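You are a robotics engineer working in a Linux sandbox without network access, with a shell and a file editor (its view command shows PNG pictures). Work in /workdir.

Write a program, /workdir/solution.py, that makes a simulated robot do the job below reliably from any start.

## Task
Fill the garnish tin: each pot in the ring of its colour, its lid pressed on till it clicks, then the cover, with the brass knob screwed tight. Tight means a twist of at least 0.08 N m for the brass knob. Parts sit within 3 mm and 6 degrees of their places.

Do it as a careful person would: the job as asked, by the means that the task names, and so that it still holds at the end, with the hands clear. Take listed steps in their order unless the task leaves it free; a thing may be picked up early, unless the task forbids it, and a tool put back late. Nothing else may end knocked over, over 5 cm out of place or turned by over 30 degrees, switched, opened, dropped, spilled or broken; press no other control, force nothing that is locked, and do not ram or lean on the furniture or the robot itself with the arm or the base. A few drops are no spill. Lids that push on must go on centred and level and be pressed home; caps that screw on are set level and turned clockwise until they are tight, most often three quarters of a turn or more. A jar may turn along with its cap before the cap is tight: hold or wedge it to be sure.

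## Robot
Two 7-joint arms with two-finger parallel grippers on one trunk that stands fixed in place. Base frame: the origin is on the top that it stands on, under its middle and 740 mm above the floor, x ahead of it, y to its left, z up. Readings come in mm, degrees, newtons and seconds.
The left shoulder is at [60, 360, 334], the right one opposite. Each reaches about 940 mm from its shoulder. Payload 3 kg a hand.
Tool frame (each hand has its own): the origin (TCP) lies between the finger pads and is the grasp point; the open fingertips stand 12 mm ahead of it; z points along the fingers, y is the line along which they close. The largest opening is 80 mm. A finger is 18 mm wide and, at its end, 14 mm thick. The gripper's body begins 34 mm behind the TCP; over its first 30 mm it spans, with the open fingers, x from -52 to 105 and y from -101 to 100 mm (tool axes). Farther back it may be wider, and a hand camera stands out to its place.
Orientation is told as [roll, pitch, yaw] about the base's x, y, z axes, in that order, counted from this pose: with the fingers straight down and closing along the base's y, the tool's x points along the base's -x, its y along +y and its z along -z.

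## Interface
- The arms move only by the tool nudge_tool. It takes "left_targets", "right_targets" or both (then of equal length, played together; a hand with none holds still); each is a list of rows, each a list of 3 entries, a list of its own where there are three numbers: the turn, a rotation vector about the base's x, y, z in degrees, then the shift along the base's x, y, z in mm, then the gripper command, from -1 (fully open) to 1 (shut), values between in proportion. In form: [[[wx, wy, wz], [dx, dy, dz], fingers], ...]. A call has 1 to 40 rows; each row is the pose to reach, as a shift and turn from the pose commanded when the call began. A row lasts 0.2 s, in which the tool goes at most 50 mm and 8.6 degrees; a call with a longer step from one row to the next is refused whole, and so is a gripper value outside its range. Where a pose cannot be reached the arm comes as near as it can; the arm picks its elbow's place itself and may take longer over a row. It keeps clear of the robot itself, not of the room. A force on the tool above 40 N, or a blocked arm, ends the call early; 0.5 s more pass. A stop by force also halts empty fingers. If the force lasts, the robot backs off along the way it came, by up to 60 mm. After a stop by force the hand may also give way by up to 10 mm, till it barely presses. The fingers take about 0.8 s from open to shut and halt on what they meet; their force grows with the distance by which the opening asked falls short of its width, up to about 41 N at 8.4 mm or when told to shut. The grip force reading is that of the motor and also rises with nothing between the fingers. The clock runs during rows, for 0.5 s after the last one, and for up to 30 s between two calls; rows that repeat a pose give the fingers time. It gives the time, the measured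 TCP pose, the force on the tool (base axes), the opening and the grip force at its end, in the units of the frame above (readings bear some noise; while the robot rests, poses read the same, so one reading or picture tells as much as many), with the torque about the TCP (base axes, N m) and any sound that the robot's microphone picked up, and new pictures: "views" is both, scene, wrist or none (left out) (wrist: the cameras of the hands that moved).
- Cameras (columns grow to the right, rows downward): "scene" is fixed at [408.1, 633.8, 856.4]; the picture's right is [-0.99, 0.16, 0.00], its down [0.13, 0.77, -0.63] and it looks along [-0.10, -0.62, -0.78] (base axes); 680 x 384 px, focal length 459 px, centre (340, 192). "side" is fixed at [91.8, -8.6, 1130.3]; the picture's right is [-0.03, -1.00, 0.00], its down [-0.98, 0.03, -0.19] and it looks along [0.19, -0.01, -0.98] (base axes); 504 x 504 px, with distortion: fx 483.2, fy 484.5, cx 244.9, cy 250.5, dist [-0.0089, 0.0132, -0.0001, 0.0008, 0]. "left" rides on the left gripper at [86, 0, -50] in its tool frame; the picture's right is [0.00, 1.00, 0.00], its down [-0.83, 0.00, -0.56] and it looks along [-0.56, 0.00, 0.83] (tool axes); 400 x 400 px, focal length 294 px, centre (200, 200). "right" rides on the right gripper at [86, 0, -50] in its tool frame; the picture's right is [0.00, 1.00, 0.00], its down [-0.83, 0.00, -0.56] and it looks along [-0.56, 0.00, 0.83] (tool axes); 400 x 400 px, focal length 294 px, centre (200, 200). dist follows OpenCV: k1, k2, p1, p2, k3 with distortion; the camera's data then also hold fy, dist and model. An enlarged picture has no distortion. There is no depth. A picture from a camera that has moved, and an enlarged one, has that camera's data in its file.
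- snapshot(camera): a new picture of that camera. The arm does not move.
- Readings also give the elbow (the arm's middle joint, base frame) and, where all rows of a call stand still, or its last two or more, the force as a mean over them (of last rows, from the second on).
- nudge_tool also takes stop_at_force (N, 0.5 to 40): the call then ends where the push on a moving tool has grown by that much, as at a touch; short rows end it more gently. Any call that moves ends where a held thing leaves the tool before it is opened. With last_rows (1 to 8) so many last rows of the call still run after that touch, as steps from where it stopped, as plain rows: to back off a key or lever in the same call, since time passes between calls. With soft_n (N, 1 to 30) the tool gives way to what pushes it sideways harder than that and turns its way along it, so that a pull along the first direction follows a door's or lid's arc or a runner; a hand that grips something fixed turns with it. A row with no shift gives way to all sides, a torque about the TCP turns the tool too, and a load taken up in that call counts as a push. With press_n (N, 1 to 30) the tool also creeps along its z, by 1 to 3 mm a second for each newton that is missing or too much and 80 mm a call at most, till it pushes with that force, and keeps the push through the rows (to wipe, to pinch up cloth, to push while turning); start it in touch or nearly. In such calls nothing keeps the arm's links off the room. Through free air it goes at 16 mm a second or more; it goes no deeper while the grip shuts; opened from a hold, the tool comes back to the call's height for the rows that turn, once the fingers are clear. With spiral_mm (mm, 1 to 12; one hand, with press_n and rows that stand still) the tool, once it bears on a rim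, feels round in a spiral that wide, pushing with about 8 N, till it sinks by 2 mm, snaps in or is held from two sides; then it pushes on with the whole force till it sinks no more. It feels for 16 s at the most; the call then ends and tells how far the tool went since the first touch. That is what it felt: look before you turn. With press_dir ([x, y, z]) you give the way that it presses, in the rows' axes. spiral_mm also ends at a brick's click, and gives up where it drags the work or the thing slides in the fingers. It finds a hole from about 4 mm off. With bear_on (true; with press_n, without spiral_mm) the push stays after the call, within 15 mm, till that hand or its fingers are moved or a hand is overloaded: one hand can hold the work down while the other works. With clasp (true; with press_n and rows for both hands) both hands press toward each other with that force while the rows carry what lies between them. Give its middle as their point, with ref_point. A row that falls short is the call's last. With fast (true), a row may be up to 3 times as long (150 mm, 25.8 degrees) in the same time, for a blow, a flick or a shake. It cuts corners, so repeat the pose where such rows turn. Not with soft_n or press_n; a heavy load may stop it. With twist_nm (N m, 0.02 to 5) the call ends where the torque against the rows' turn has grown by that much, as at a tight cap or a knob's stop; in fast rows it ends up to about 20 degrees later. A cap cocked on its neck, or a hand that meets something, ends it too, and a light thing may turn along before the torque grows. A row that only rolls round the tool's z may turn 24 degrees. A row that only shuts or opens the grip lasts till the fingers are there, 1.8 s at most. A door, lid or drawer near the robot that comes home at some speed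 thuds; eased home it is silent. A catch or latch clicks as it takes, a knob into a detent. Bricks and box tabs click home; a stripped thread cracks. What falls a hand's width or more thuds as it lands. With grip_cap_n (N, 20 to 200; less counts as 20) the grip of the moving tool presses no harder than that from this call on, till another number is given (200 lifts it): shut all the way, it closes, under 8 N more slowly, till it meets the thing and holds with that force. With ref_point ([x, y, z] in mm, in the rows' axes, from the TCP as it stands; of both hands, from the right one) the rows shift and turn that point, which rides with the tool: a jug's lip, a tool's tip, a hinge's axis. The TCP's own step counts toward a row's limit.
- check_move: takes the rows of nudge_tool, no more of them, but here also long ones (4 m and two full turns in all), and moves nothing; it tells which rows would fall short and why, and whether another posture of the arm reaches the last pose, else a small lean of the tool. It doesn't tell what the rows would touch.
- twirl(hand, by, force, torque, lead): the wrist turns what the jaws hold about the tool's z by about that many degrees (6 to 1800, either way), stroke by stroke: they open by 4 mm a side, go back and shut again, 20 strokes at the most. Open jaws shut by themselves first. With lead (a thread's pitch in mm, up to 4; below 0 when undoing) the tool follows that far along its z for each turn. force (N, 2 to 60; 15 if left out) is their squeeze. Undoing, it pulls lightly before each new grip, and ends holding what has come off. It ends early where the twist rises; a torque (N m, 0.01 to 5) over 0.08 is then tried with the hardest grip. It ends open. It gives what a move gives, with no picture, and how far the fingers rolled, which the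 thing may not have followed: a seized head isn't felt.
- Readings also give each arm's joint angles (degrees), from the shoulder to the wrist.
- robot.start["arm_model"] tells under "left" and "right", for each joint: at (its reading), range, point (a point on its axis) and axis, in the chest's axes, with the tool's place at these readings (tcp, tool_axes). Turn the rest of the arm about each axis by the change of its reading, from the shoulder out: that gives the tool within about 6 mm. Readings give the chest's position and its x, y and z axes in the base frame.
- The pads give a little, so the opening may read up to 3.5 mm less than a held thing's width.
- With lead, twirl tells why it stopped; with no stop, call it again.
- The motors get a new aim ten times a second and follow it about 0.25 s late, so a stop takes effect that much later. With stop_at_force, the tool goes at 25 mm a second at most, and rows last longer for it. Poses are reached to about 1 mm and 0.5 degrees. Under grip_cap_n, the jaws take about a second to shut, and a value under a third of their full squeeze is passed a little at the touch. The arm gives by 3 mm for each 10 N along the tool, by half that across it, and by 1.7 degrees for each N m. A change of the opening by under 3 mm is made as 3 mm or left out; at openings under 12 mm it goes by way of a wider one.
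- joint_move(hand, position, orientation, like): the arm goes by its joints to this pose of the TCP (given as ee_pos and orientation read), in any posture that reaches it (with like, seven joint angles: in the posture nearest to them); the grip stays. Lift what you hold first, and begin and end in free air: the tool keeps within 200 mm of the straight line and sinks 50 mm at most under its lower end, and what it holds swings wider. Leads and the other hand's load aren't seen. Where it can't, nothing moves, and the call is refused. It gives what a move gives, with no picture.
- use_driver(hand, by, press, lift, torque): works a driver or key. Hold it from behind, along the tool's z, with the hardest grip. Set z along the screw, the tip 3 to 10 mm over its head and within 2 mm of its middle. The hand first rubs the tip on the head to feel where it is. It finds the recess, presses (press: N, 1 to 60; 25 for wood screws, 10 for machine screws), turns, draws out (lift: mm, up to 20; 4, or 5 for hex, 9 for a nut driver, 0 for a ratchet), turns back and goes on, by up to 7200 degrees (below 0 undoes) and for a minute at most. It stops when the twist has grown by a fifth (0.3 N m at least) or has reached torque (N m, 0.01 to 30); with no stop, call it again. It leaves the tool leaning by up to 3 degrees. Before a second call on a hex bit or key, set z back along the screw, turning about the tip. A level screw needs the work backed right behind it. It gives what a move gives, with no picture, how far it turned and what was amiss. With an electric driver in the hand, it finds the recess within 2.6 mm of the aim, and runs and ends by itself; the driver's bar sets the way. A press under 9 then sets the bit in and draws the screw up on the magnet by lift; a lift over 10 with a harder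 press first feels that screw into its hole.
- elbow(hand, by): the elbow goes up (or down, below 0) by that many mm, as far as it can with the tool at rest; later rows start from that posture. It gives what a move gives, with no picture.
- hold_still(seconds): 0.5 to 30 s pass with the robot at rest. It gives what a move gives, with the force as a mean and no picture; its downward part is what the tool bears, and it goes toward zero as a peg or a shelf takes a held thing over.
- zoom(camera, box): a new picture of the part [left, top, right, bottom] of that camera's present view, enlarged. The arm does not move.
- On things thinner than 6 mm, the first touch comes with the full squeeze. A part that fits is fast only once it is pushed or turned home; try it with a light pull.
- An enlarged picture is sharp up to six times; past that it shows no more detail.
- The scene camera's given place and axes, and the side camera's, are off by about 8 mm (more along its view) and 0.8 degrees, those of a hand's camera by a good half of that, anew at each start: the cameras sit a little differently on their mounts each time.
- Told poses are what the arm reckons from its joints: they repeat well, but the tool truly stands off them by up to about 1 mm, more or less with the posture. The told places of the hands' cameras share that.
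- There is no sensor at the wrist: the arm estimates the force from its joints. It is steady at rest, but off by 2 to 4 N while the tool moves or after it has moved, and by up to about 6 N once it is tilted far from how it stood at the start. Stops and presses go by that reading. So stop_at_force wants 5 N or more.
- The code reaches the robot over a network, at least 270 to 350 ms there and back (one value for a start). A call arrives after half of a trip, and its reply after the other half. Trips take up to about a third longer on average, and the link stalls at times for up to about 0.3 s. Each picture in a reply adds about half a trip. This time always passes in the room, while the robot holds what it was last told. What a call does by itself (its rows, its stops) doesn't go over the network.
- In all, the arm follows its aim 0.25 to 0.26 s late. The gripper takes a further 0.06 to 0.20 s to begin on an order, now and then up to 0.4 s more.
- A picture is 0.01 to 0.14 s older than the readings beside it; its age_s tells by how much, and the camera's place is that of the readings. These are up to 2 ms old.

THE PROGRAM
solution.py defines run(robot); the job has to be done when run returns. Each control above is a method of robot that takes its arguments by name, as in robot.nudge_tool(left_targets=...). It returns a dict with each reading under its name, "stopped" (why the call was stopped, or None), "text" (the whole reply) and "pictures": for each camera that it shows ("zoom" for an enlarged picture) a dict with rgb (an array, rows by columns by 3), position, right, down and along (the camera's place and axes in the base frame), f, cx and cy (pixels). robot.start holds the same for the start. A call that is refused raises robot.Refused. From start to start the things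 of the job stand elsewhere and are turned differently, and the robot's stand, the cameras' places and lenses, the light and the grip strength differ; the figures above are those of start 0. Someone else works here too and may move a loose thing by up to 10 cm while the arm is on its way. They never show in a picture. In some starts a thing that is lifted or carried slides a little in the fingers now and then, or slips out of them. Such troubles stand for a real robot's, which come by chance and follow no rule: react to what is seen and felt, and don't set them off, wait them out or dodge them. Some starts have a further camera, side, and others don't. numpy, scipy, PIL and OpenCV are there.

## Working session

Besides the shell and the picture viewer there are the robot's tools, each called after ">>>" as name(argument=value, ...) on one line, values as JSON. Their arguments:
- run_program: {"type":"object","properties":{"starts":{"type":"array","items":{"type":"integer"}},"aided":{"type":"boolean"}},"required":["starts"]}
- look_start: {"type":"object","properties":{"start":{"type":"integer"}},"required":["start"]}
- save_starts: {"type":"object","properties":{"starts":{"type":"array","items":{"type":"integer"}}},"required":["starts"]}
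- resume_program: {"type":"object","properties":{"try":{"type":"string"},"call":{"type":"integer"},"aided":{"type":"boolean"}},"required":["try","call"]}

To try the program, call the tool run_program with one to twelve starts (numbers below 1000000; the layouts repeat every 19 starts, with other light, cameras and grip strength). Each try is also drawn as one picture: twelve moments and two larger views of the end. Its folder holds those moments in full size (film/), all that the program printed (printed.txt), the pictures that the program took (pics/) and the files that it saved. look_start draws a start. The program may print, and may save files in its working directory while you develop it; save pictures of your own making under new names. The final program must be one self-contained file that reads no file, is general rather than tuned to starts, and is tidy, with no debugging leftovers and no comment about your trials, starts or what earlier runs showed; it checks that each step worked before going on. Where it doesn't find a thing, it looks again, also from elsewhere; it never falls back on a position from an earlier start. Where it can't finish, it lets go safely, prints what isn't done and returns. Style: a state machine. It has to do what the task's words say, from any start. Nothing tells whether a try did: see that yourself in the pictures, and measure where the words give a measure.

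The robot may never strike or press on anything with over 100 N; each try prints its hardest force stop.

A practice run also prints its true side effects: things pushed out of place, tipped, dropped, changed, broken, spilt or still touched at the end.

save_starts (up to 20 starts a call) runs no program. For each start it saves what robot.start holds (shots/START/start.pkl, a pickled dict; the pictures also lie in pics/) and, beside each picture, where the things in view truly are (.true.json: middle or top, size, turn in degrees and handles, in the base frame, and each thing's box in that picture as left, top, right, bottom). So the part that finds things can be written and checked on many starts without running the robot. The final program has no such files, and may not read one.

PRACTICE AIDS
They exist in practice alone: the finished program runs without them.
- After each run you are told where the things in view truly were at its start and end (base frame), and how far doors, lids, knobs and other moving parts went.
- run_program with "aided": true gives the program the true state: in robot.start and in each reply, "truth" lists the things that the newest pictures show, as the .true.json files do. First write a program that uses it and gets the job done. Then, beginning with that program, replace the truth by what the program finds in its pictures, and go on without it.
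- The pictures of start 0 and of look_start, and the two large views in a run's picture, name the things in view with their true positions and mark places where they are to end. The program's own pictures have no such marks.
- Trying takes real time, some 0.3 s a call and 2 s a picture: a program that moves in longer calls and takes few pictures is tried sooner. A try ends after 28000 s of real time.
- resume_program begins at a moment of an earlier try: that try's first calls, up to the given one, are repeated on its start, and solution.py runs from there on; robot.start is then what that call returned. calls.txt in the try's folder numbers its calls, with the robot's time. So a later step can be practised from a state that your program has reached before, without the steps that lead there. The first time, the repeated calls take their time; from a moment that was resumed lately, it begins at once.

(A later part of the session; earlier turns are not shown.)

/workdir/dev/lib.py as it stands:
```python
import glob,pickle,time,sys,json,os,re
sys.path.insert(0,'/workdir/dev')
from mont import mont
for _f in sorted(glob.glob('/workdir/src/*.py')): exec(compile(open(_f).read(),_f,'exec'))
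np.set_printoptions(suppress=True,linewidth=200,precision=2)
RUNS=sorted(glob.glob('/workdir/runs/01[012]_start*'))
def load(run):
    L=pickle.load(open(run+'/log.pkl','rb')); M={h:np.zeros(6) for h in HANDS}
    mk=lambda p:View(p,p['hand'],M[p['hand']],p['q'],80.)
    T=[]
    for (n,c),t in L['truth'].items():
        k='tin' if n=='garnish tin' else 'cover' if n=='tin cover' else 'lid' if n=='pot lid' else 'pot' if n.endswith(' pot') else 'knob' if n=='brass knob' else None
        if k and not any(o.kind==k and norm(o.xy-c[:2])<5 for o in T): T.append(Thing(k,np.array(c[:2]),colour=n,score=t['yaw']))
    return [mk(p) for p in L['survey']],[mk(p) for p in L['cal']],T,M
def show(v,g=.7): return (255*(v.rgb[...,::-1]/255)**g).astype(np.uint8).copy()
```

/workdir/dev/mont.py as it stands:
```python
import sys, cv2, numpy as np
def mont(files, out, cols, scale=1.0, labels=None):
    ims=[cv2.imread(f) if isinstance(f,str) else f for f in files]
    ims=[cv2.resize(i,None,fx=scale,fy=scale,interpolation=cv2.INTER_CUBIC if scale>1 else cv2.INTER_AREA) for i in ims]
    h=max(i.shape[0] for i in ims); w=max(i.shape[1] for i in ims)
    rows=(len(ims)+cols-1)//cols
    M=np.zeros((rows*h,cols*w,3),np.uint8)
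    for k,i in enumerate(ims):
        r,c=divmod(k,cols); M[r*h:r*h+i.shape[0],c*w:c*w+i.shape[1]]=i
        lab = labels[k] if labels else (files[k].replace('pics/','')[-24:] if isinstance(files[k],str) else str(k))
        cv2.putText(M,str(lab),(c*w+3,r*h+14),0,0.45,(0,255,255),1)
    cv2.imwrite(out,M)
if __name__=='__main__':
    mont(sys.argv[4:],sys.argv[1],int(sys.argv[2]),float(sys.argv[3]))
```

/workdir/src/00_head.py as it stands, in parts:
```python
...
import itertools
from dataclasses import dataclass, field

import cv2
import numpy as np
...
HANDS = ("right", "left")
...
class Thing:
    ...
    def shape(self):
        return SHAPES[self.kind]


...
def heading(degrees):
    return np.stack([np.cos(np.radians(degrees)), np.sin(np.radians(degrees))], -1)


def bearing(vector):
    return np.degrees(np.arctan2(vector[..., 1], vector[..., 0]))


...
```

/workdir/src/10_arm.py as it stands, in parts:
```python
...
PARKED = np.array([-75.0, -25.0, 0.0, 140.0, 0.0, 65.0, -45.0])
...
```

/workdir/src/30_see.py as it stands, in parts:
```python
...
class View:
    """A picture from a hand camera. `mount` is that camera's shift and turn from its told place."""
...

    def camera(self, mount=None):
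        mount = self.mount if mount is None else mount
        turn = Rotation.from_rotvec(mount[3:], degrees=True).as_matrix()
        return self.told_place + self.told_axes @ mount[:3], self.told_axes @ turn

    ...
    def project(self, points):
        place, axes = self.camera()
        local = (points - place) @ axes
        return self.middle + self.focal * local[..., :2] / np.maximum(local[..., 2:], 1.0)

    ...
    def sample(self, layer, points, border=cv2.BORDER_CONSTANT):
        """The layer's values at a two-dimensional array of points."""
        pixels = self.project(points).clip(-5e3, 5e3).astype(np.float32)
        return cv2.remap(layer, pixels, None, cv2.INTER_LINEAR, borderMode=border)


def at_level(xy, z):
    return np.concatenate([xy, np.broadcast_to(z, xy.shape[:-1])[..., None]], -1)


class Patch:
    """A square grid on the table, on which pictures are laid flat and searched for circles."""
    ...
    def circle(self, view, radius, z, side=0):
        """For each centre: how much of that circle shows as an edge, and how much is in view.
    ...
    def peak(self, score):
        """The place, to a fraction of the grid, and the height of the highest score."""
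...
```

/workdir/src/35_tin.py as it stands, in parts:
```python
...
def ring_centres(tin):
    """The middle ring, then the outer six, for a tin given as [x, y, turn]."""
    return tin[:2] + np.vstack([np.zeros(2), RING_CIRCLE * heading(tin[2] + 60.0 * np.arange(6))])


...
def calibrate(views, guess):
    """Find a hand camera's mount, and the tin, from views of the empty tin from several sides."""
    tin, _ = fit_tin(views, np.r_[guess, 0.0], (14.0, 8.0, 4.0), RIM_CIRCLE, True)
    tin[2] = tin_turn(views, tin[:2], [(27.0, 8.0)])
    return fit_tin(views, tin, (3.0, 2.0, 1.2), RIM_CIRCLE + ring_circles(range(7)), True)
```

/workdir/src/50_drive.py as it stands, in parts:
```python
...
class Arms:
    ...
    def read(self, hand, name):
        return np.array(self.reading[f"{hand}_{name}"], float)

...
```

View /workdir/view/a.png

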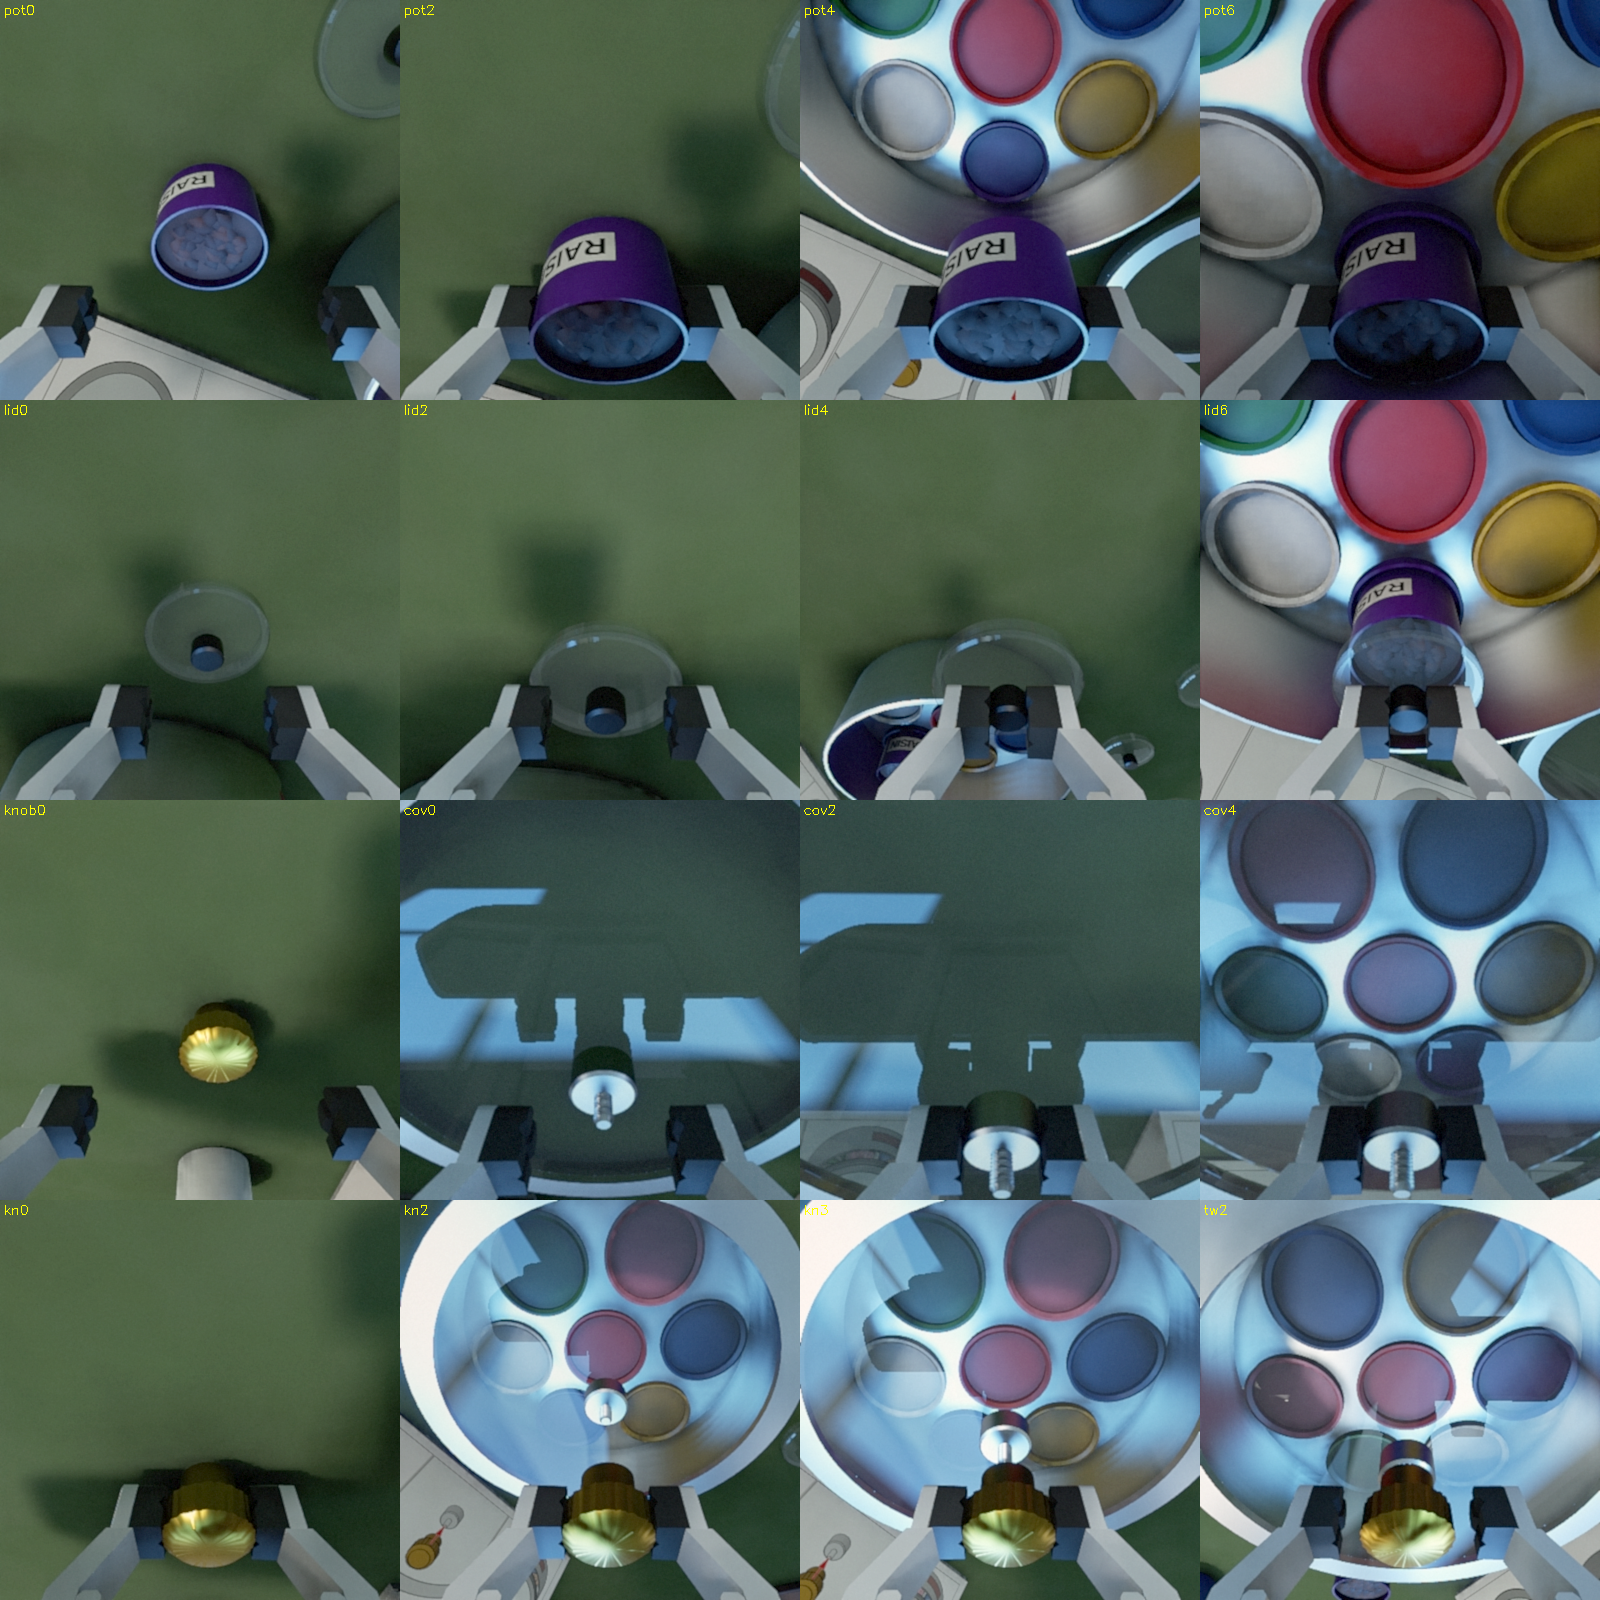

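```bash
cd /workdir && cat > dev/v2.py <<'E'
exec(open('/workdir/dev/lib.py').read())
M=np.zeros(6); Q={h:PARKED for h in HANDS}
def ld(n,hand='right',m=M):
    p=pickle.load(open(f'runs/{n}.pkl','rb')); v=View(p,hand,m,Q,80.); v.open[:]=1; return v
def tcp(v): 
    A=v.told_axes; T=np.stack([A@[0,-.829,-.559],A[:,0],A@[0,-.559,.829]],1); return v.told_place-T@[86,0,-50],T
if __name__=='__main__':
    C=[ld(f'004_start0/cal{i}') for i in range(4)]
    print(calibrate(C,np.array([370.,-24])),M)
    for n in sorted(glob.glob('runs/00[45]_start0/*.pkl')):
        n=n[5:-4]
        if 'z' in n or n.endswith('s'): continue
        v=ld(n); p,T=tcp(v); print(n,p,bearing(T[:2,1])-90)
E
python3 dev/v2.py; ls runs/004_start0 runs/005_start0 | tr '\n' ' ' | cut -c1-1500
```

```text
(array([369.86, -24.57,  35.74]), np.float64(0.7876106194690266)) [-1.68  1.74 -4.7  -0.21 -0.52 -0.18]
004_start0/cal0 [350.14 -24.28 150.56] -0.038426936001243917
004_start0/cal1 [367.65 -44.44 150.55] 79.95709393092514
004_start0/cal2 [388.93 -30.88 150.99] -199.98310530549873
004_start0/cal3 [359.7  -83.52 230.99] 79.98774205938287
004_start0/knob0 [ 470.27 -325.6    50.78] -0.35087270808550386
004_start0/knob1 [ 470.47 -356.2    50.59] 70.13032511172145
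004_start0/knob2 [ 500.07 -324.98   81.09] -0.10999218355851781
004_start0/lid0 [ 327.85 -191.28   50.61] 89.92373175970098
004_start0/lid1 [ 326.79 -190.71   22.85] 89.93282721082986
004_start0/lid2 [ 326.81 -190.83   22.32] 89.92441194639008
004_start0/lid3 [ 326.62 -191.     23.37] 89.95116557814723
004_start0/lid4 [ 327.3  -190.2   121.05] 89.53792267673029
004_start0/lid5 [423.13  14.7  120.62] 36.3292567044566
004_start0/lid6 [423.04  14.08  70.77] 35.82708046558335
004_start0/lid7 [423.95  13.89  58.8 ] 35.813409404240645
004_start0/lid8 [424.23  14.13  57.45] 35.94190620791905
004_start0/lid9 [424.35  14.   100.52] 36.00590900431493
004_start0/pot0 [ 427.   -200.8    71.13] 35.846231486375885
004_start0/pot1 [ 426.34 -200.48   30.78] 35.801410416808224
004_start0/pot2 [ 426.09 -200.41   30.8 ] 36.34001903790494
004_start0/pot3 [ 426.6  -200.07  120.18] 35.839003874314116
004_start0/pot4 [423.37  14.19 120.7 ] 35.87447261678628
004_start0/pot5 [423.18  13.37  47.09] 35.86873710902606
004_start0/pot6 [423.8   14.08  34.8 ] 35.868711937357176
004_start0/pot7 [423.56  14.19  34.69] 35.8895121952218
004_start0/pot8 [422.72  13.66 110.75] 36.32641215285257
005_start0/cov0 [415.69 238.19  46.19] -0.2124264318060085
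005_start0/cov1 [415.71 238.63  28.02] 0.3159518358498872
005_start0/cov2 [415.02 238.65 110.64] 0.2915436352770655
005_start0/cov3 [368.84 -24.31 110.87] 0.2993303922629451
005_start0/cov4 [369.13 -24.33  92.96] 0.2932416136844722
005_start0/cov5 [369.14 -24.49  77.98] 0.3106642142805498
005_start0/cov6 [368.53 -23.11 195.33] -0.10876067736666073
005_start0/kn0 [ 465.75 -321.46   20.19] -0.03158476924623699
005_start0/kn1 [ 465.64 -321.85  140.77] -0.024244317487188027
005_start0/kn2 [369.92 -24.43 140.3 ] 59.953664594915665
005_start0/kn3 [369.45 -24.17 112.88] 59.9269598914029
005_start0/kn4 [370.22 -24.67 104.55] 59.94871038059651
005_start0/kn5 [370.19 -24.22 101.85] -59.95001800682513
005_start0/kn6 [370.   -24.96 141.08] -61.10991418692197
005_start0/tw0 [370.97 -24.93  99.15] -240.85230269292916
005_start0/tw1 [371.15 -24.43  97.98] -60.79818496494143
005_start0/tw2 [370.02 -23.04  96.67] -61.08161706074746
runs/004_start0: cal0.pkl cal0.png cal1.pkl cal1.png cal2.pkl cal2.png cal3.pkl cal3.png calls.txt calz0.pkl calz0.png calz1.pkl calz1.png calz2.pkl calz2.png calz3.pkl calz3.png film film.png knob0.pkl knob0.png knob1.pkl knob1.png knob2.pkl knob2.png knobz0.pkl knobz0.png knobz1.pkl knobz1.png knobz2.pkl knobz2.png lid0.pkl lid0.png lid1.pkl lid1.png lid2.pkl lid2.png lid3.pkl lid3.png lid4.pkl lid4.png lid5.pkl lid5.png lid6.pkl lid6.png lid7.pkl lid7.png lid8.pkl lid8.png lid9.pkl lid9.png lidz0.pkl lidz0.png lidz9.pkl lidz9.png pics pot0.pkl pot0.png pot1.pkl pot1.png pot2.pkl pot2.png pot3.pkl pot3.png pot4.pkl pot4.png pot5.pkl pot5.png pot6.pkl pot6.png pot7.pkl pot7.png pot8.pkl pot8.png printed.txt solution.py  runs/005_start0: calls.txt cov0.pkl cov0.png cov1.pkl cov1.png cov2.pkl cov2.png cov3.pkl cov3.png cov4.pkl cov4.png cov5.pkl cov5.png cov6.pkl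 cov6.png covs.pkl covs.png film film.png kn0.pkl kn0.png kn1.pkl kn1.png kn2.pkl kn2.png kn3.pkl kn3.png kn4.pkl kn4.png kn5.pkl kn5.png kn6.pkl kn6.png kns.pkl kns.png pics printed.txt solution.py tw0.pkl tw0.png tw1.pkl tw1.png tw2.pkl tw2.png 
```

```bash
cd /workdir && cat > src/45_close.py <<'E'

# ---------------------------------------------------------------------------- close looks

# The round edges that each thing shows: radius, height over its foot, and which half shows
# (1: away from the camera, -1: toward it, 0: all round).
EDGES = {
    "tin": [(100.0, 60.0, 0), (97.0, 60.0, 0)],
    "ring": [(28.2, 10.1, 1), (28.2, 4.8, -1), (25.5, 4.8, 1), (25.5, 10.1, -1)],
    "pot": [(24.0, 36.5, 0), (22.6, 36.5, 0), (24.0, 0.0, -1)],
    "lid": [(27.0, 9.5, 1), (27.0, 0.0, -1), (7.0, 20.0, 0), (7.0, 9.5, -1)],
    "cover": [(11.0, 26.0, 0), (11.0, 16.0, -1), (87.0, 14.0, 0)],
    "knob": [(15.0, 23.0, 1), (15.0, 12.0, -1), (9.0, 0.0, -1)],
}


def outline(view, kind, foot):
    """Points on the edges of a thing whose foot is at that place, and the edges' directions."""
    away = bearing(foot[:2] - view.camera()[0][:2])
    points, tangents = [], []
    for radius, z, side in EDGES[kind]:
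        span = 70.0 if side else 180.0
        angles = away + 90 * (1 - side) + np.linspace(-span, span, int(span / 4), endpoint=bool(side))
        points.append(foot + at_level(radius * heading(angles), z))
        tangents.append(at_level(heading(angles + 90), 0.0))
    return np.concatenate(points), np.concatenate(tangents)


def edge_match(view, points, tangents, shifts):
    """For each shift of an outline: the share of it that lies along edges in the picture."""
    scores = []
    for some in np.array_split(shifts, 1 + len(shifts) // 2000):
        moved = points + some[:, None]
        double = 2 * np.radians(bearing(view.project(moved + tangents) - view.project(moved)))
        edges = view.sample(view.edges, moved)
        along = -edges[..., 0] * np.cos(double) - edges[..., 1] * np.sin(double)
        scores.append(along.sum(1) / (edges[..., 2].sum(1) + 0.1 * len(points)))
    return np.concatenate(scores)


def locate(view, kind, guess, foot, reach):
    """Where a thing stands, within reach of the guess, and how well it shows there."""
    for half, step in ((reach, 0.7), (1.0, 0.2)):
        patch = Patch(np.zeros(2), half, step)
        shifts = at_level(patch.xy, 0.0).reshape(-1, 3)
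        scores = edge_match(view, *outline(view, kind, np.r_[guess, foot]), shifts)
        shift, score = patch.peak(scores.reshape(patch.xy.shape[:2]))
        guess = guess + shift
    return guess, score
E
python3 - <<'E'
import re
s=open('/workdir/src/30_see.py').read()
s=s.replace('''    def camera(self, mount=None):''','''    @cached_property
    def edges(self):
        """For each pixel: how sharply an edge runs through it, by direction, and whether it is in view."""
        down, right = np.gradient(cv2.GaussianBlur(self.image, (0, 0), 0.9), axis=(0, 1))
        xx, yy, xy = (right * right).sum(2), (down * down).sum(2), (right * down).sum(2)
        scale = ndimage.maximum_filter(xx + yy, 5) + 8 * np.median(xx + yy) + 1e-9
        return np.dstack([xx - yy, 2 * xy, scale]) * (self.open / scale)[..., None]

    def camera(self, mount=None):''')
open('/workdir/src/30_see.py','w').write(s)
s=open('/workdir/src/00_head.py').read()
s=s.replace("from dataclasses import dataclass, field\n","from dataclasses import dataclass\nfrom functools import cached_property\n")
open('/workdir/src/00_head.py','w').write(s)
E
cat > dev/v3.py <<'E'
__name__='x'; exec(open('/workdir/dev/v2.py').read())
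M[:]=[-1.68,1.74,-4.7,-0.21,-0.52,-0.18]
def crop(v,kind,foot,half=None,size=400):
    P,_=outline(v,kind,foot); px=v.project(P); c=v.project(foot+[0,0,12.])
    half=half or abs(px-c).max()*1.15
    k=size/(2*half); A=np.array([[k,0,size/2-k*c[0]],[0,k,size/2-k*c[1]]])
    im=cv2.warpAffine(show(v,.6),A,(size,size),flags=cv2.INTER_CUBIC)
    for p in px@A[:,:2].T+A[:,2]: cv2.circle(im,tuple(np.round(p*16).astype(int).clip(-9e3,9e3).tolist()),12,(0,0,255),-1,cv2.LINE_AA,4)
    return im
if 1:
  ims=[]
  for n,kind,g,z,half in [('004_start0/pot0','pot',(426,-200),0,0),('004_start0/pot8','pot',(423,14),4,0),('004_start0/pot4','ring',(423,14),0,0),('004_start0/lid0','lid',(327,-190),0,0),('004_start0/lid9','lid',(423,14),34,0),('004_start0/lid5','pot',(423,14),4,0),('004_start0/knob0','knob',(467,-322),0,0),('004_start0/knob2','knob',(467,-322),0,0),('005_start0/cov0','cover',(416,239),0,60),('005_start0/kn2','cover',(370,-24),50,50),('005_start0/cov6','cover',(370,-24),50,0),('004_start0/pot4','tin',(370,-24),0,0)]:
    v=ld(n); t0=time.time(); xy,s=locate(v,kind,np.array(g,float),z,8.); print(n,kind,xy,round(s,2),round(time.time()-t0,2))
    ims.append(crop(v,kind,np.r_[xy,z],half))
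  mont(ims,'view/a.png',4,1)
E
python3 dev/v3.py
```

```text
004_start0/pot0 pot [ 426.4  -200.04] 0.5 0.03Traceback (most recent call last):
  File "/workdir/dev/v3.py", line 14, in <module>
    ims.append(crop(v,kind,np.r_[xy,z],half))
               ~~~~^^^^^^^^^^^^^^^^^^^^^^^^^
  File "/workdir/dev/v3.py", line 8, in crop
    for p in px@A[:,:2].T+A[:,2]: cv2.circle(im,tuple(np.round(p*16).astype(int).clip(-9e3,9e3).tolist()),12,(0,0,255),-1,cv2.LINE_AA,4)
                                  ~~~~~~~~~~^^^^^^^^^^^^^^^^^^^^^^^^^^^^^^^^^^^^^^^^^^^^^^^^^^^^^^^^^^^^^^^^^^^^^^^^^^^^^^^^^^^^^^^^^^^^
cv2.error: OpenCV(4.12.0) :-1: error: (-5:Bad argument) in function 'circle'
> Overload resolution failed:
>  - Can't parse 'center'. Sequence item with index 0 has a wrong type
>  - Can't parse 'center'. Sequence item with index 0 has a wrong type
```

View /workdir/view/a.png

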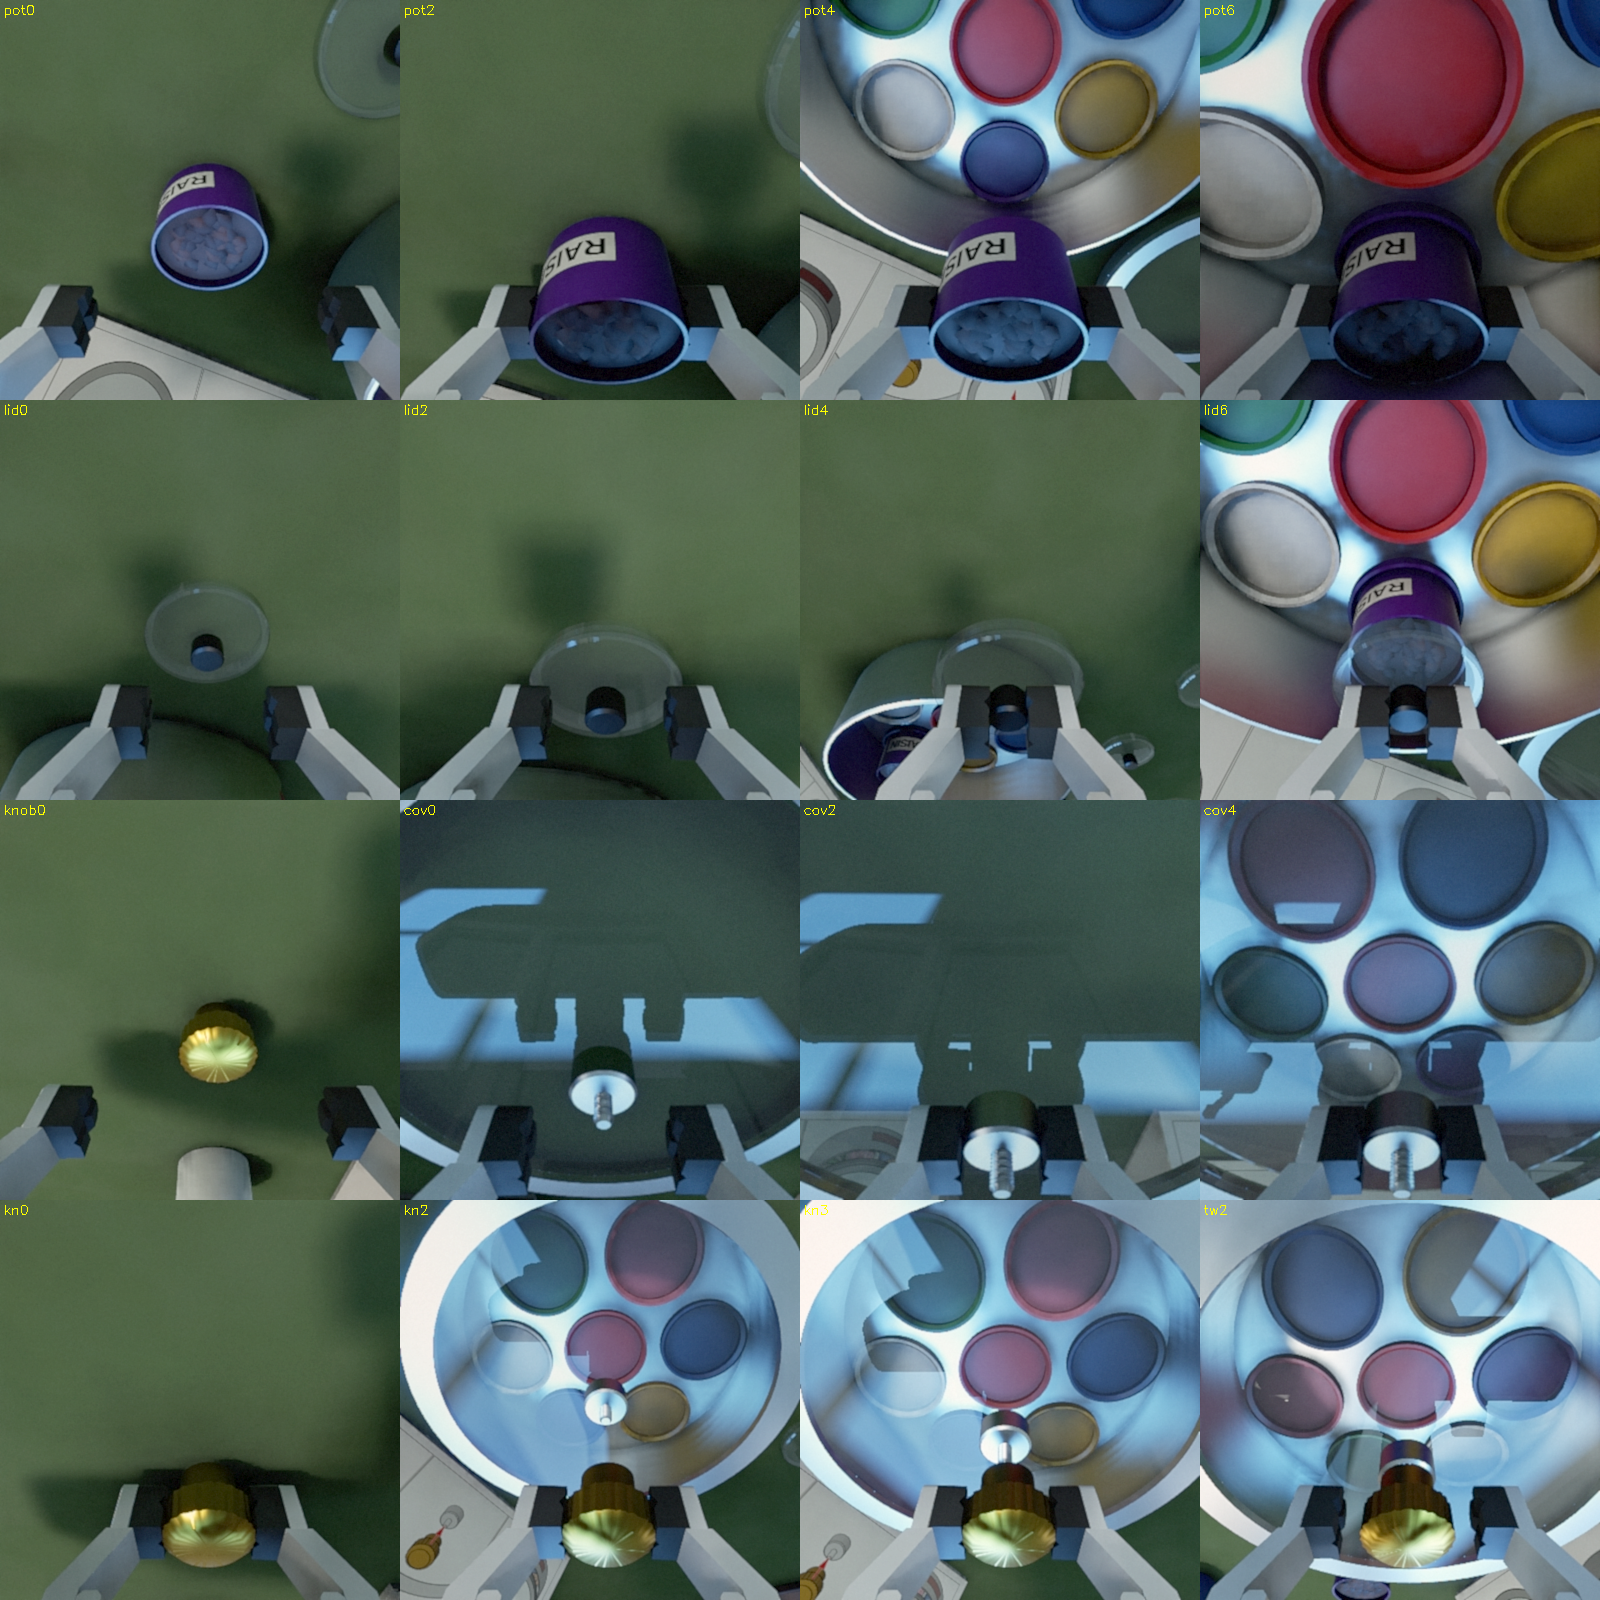

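```bash
cd /workdir && sed -i 's/np.round(p\*16).astype(int).clip(-9e3,9e3).tolist()/np.round(p*16).clip(-9e3,9e3).astype(int).tolist()/' dev/v3.py && python3 dev/v3.py
```

```text
004_start0/pot0 pot [ 426.4  -200.04] 0.5 0.03
004_start0/pot8 pot [423.5   14.41] 0.41 0.03
004_start0/pot4 ring [423.58  14.15] 0.39 0.02
004_start0/lid0 lid [ 327.39 -190.97] 0.45 0.02
004_start0/lid9 lid [424.52  14.47] 0.41 0.02
004_start0/lid5 pot [423.71  14.3 ] 0.39 0.02
004_start0/knob0 knob [ 466.81 -321.2 ] 0.42 0.02
004_start0/knob2 knob [ 466.51 -321.24] 0.35 0.02
005_start0/cov0 cover [409.57 236.68] 0.17 0.02
005_start0/kn2 cover [369.64 -26.21] 0.39 0.02
005_start0/cov6 cover [366.45 -28.83] 0.26 0.03
004_start0/pot4 tin [370.17 -24.88] 0.43 0.02
```

View /workdir/view/a.png

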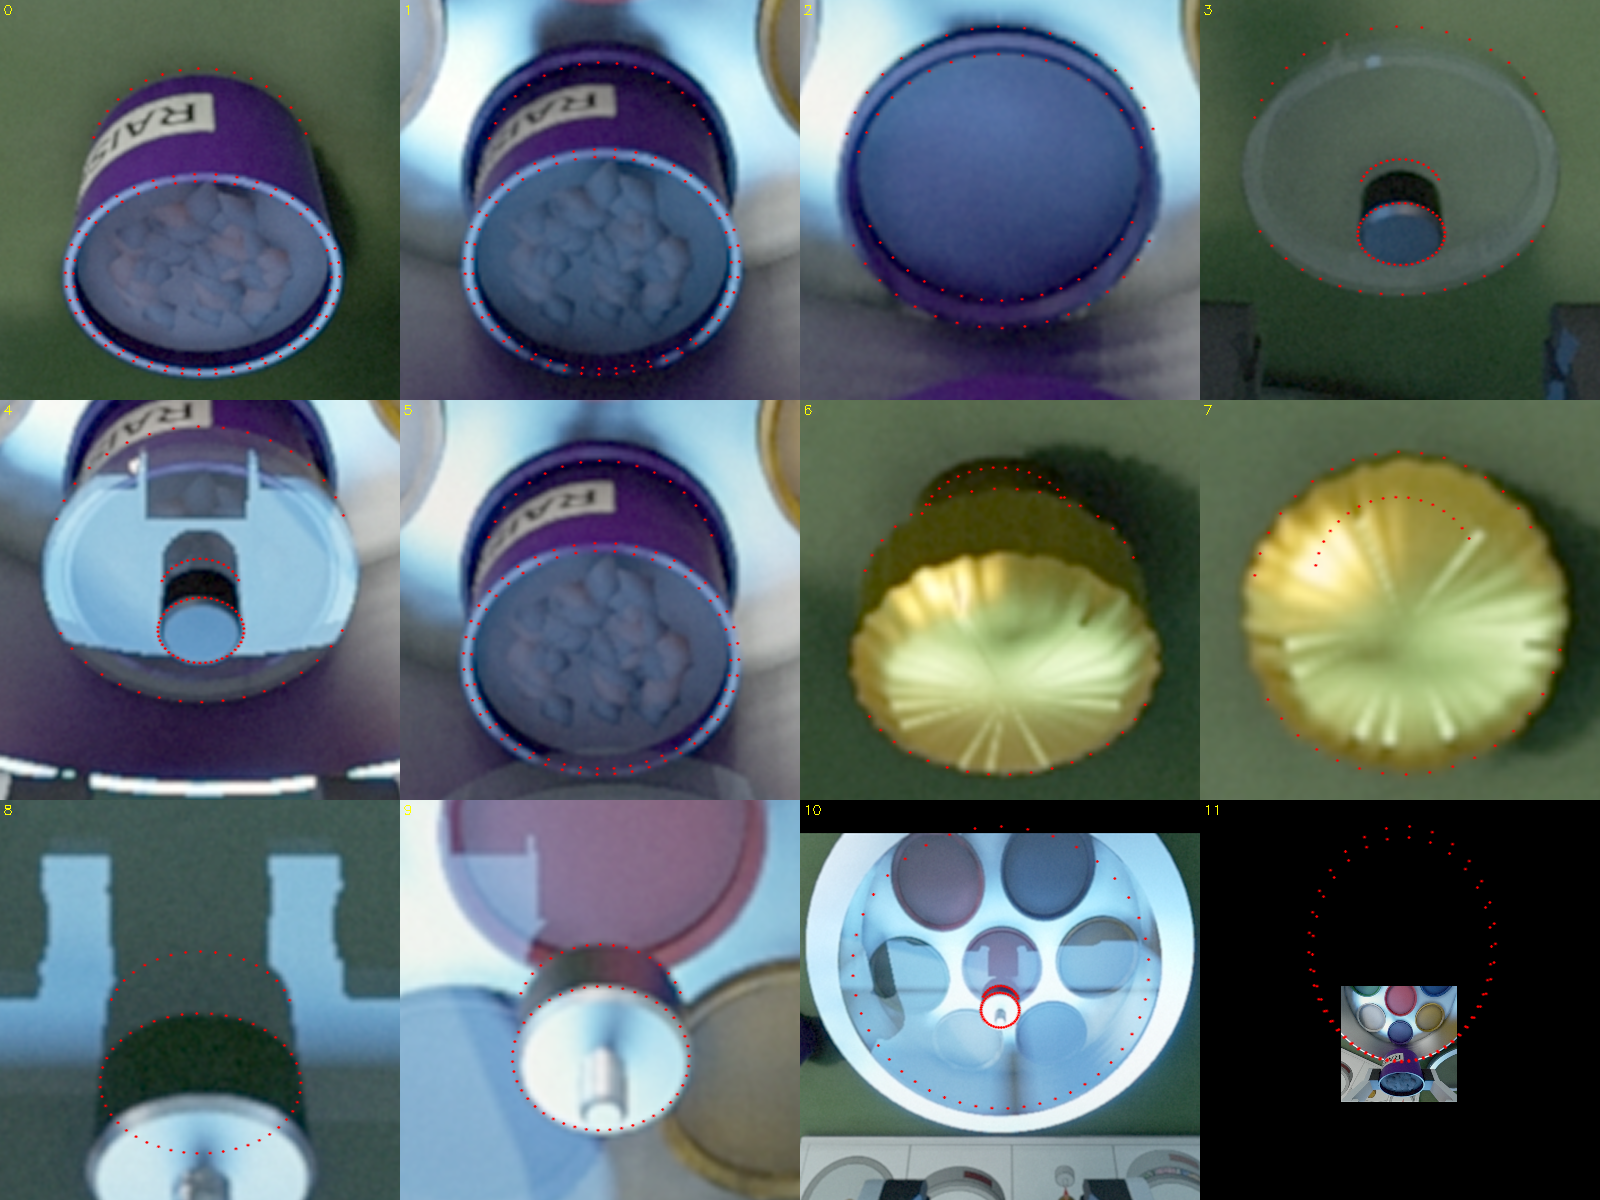

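```bash
cd /workdir && cat > dev/v4.py <<'E'
__name__='x'; exec(open('/workdir/dev/v2.py').read())
M[:]=[-1.68,1.74,-4.7,-0.21,-0.52,-0.18]
def scan(items,rs,zs,side,n=5):
    S=np.zeros((len(rs),len(zs)))
    for i,r in enumerate(rs):
        EDGES['t']=[(r,0,side)]
        for v,xy,z in items:
            S[i]+=edge_match(v,*outline(v,'t',np.r_[xy,z]),at_level(np.zeros((len(zs),2)),zs))/len(items)
    pk=np.argwhere(S==ndimage.maximum_filter(S,5)); pk=sorted(pk,key=lambda p:-S[tuple(p)])[:n]
    print(' side',side,' '.join(f'({rs[i]:.1f},{zs[j]:.1f}):{S[i,j]:.2f}' for i,j in pk))
if 1:
    I=[(ld('005_start0/cov0'),(415.8,238.7),0),(ld('005_start0/kn2'),(369.9,-24.5),50),(ld('005_start0/cov6'),(369.9,-24.5),50),(ld('005_start0/kn3'),(369.9,-24.5),50),(ld('005_start0/cov1'),(415.8,238.7),0)]
    for k in ([0,1,2,3,4],[1,2,3]):
      print('hub')
      for s in (0,1,-1): scan([I[j] for j in k],np.arange(9,13,.2),np.arange(8,32,.25),s)
    print('cover')
    for s in (0,1,-1): scan(I[1:3],np.arange(80,108,.3),np.arange(0,22,.5),s)
    I=[(ld('004_start0/lid0'),(327.3,-190.9),0),(ld('004_start0/lid9'),(424.3,14.4),34),(ld('004_start0/lid1'),(327.3,-190.9),0)]
    print('lid')
    for s in (0,1,-1): scan(I,np.arange(22,29,.2),np.arange(-2,13,.25),s)
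    for s in (0,1,-1): scan(I,np.arange(5,9,.1),np.arange(5,23,.25),s)
    print('pot')
    I=[(ld('004_start0/pot0'),(426.4,-200.1),0),(ld('004_start0/pot8'),(423.6,14.3),4),(ld('004_start0/lid5'),(423.6,14.3),4),(ld('004_start0/pot1'),(426.4,-200.1),0)]
    for s in (0,1,-1): scan(I,np.arange(20,26,.1),np.arange(30,40,.25),s)
    scan(I[::3],np.arange(20,26,.1),np.arange(-2,5,.25),-1)
    print('ring')
    tin=np.array([369.86,-24.57,35.74]); I=[(ld(f'004_start0/{n}'),c,0) for n in ('cal0','cal1','cal2','pot4') for c in ring_centres(tin)]
    for s in (0,1,-1): scan(I,np.arange(23,30,.2),np.arange(2,13,.25),s)
    print('tin')
    I=[(ld(f'004_start0/{n}'),tin[:2],0) for n in ('cal0','cal1','cal2','cal3','pot4')]
    for s in (0,1,-1): scan(I,np.arange(94,103,.2),np.arange(56,63,.25),s)
E
python3 dev/v4.py
```

```text
hub
 side 0 (11.2,24.2):0.22 (10.4,25.8):0.18 (10.0,21.5):0.14 (10.0,12.2):0.10 (9.0,18.5):0.08
 side 1 (11.0,24.5):0.23 (10.6,25.2):0.22 (9.0,13.2):0.07 (12.8,19.5):0.06 (11.0,11.5):0.04
 side -1 (10.0,21.8):0.27 (10.6,23.0):0.27 (10.4,13.0):0.19 (10.8,26.8):0.12 (10.2,25.8):0.11
hub
 side 0 (11.2,24.2):0.37 (10.4,25.8):0.31 (10.6,13.0):0.14 (12.4,8.5):0.03
 side 1 (10.6,25.2):0.42 (12.4,9.0):0.04 (9.0,13.5):0.03 (11.0,10.8):0.02 (9.0,19.0):-0.00
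 side -1 (11.0,23.8):0.41 (10.6,13.2):0.31 (10.8,26.8):0.20 (12.6,9.0):0.06 (12.8,11.5):0.03
cover
 side 0 (89.0,12.5):0.30 (104.3,13.5):0.21 (92.9,8.5):0.21 (102.2,20.0):0.17 (107.9,10.5):0.16
 side 1 (91.1,10.5):0.31 (101.3,20.5):0.22 (107.9,10.5):0.19 (83.3,21.5):0.18 (85.1,19.5):0.18
 side -1 (88.7,13.5):0.33 (104.9,12.5):0.25 (103.4,16.5):0.24 (99.2,17.0):0.15 (106.7,5.0):0.14
lid
 side 0 (27.4,9.0):0.45 (27.4,7.2):0.39 (26.4,10.0):0.39 (24.4,7.2):0.25 (25.2,8.8):0.23
 side 1 (26.8,9.8):0.64 (28.8,6.2):0.40 (25.0,1.5):0.22 (24.2,2.2):0.21 (26.8,0.0):0.20
 side -1 (27.2,7.0):0.44 (27.4,8.8):0.39 (24.4,7.5):0.38 (25.6,1.2):0.31 (27.2,0.8):0.31
 side 0 (7.0,20.0):0.51 (5.9,21.0):0.40 (6.7,12.0):0.35 (5.8,18.5):0.21 (7.0,16.5):0.15
 side 1 (6.8,20.2):0.59 (7.1,20.0):0.58 (5.0,22.8):0.44 (7.9,21.0):0.15 (8.5,20.8):0.14
 side -1 (5.7,10.5):0.68 (6.0,18.8):0.46 (6.0,21.2):0.40 (7.0,16.2):0.13 (8.8,5.0):0.13
pot
 side 0 (22.6,36.5):0.60 (24.4,36.8):0.57 (23.5,35.5):0.45 (22.4,32.0):0.38 (21.1,34.0):0.28
 side 1 (22.5,36.5):0.63 (24.8,36.5):0.57 (23.2,31.2):0.54 (21.5,38.0):0.45 (25.9,35.0):0.44
 side -1 (24.2,36.5):0.62 (22.4,36.2):0.55 (25.9,30.0):0.18 (24.9,30.0):0.10 (24.8,32.0):0.06
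 side -1 (23.7,2.0):0.64 (25.9,1.2):0.24 (20.3,3.2):0.22 (21.0,4.8):0.21
ring
 side 0 (28.8,7.0):0.47 (28.2,9.5):0.46 (28.2,4.5):0.45 (27.2,11.8):0.42 (24.4,8.8):0.34
 side 1 (28.0,10.0):0.53 (24.8,8.0):0.48 (29.8,2.5):0.34 (24.6,4.2):0.30 (23.0,2.0):0.11
 side -1 (28.4,5.2):0.60 (28.4,9.8):0.35 (26.8,11.0):0.30 (24.8,4.2):0.25 (24.6,9.5):0.25
tin
 side 0 (100.0,60.2):0.63 (96.8,60.0):0.50 (100.2,56.8):0.45 (97.2,62.8):0.43
 side 1 (99.2,61.0):0.66 (97.6,59.0):0.46 (102.4,62.8):0.06 (95.8,56.0):0.02
 side -1 (100.2,58.5):0.58 (96.8,60.2):0.47 (94.0,61.0):0.03 (94.0,60.2):0.03
```

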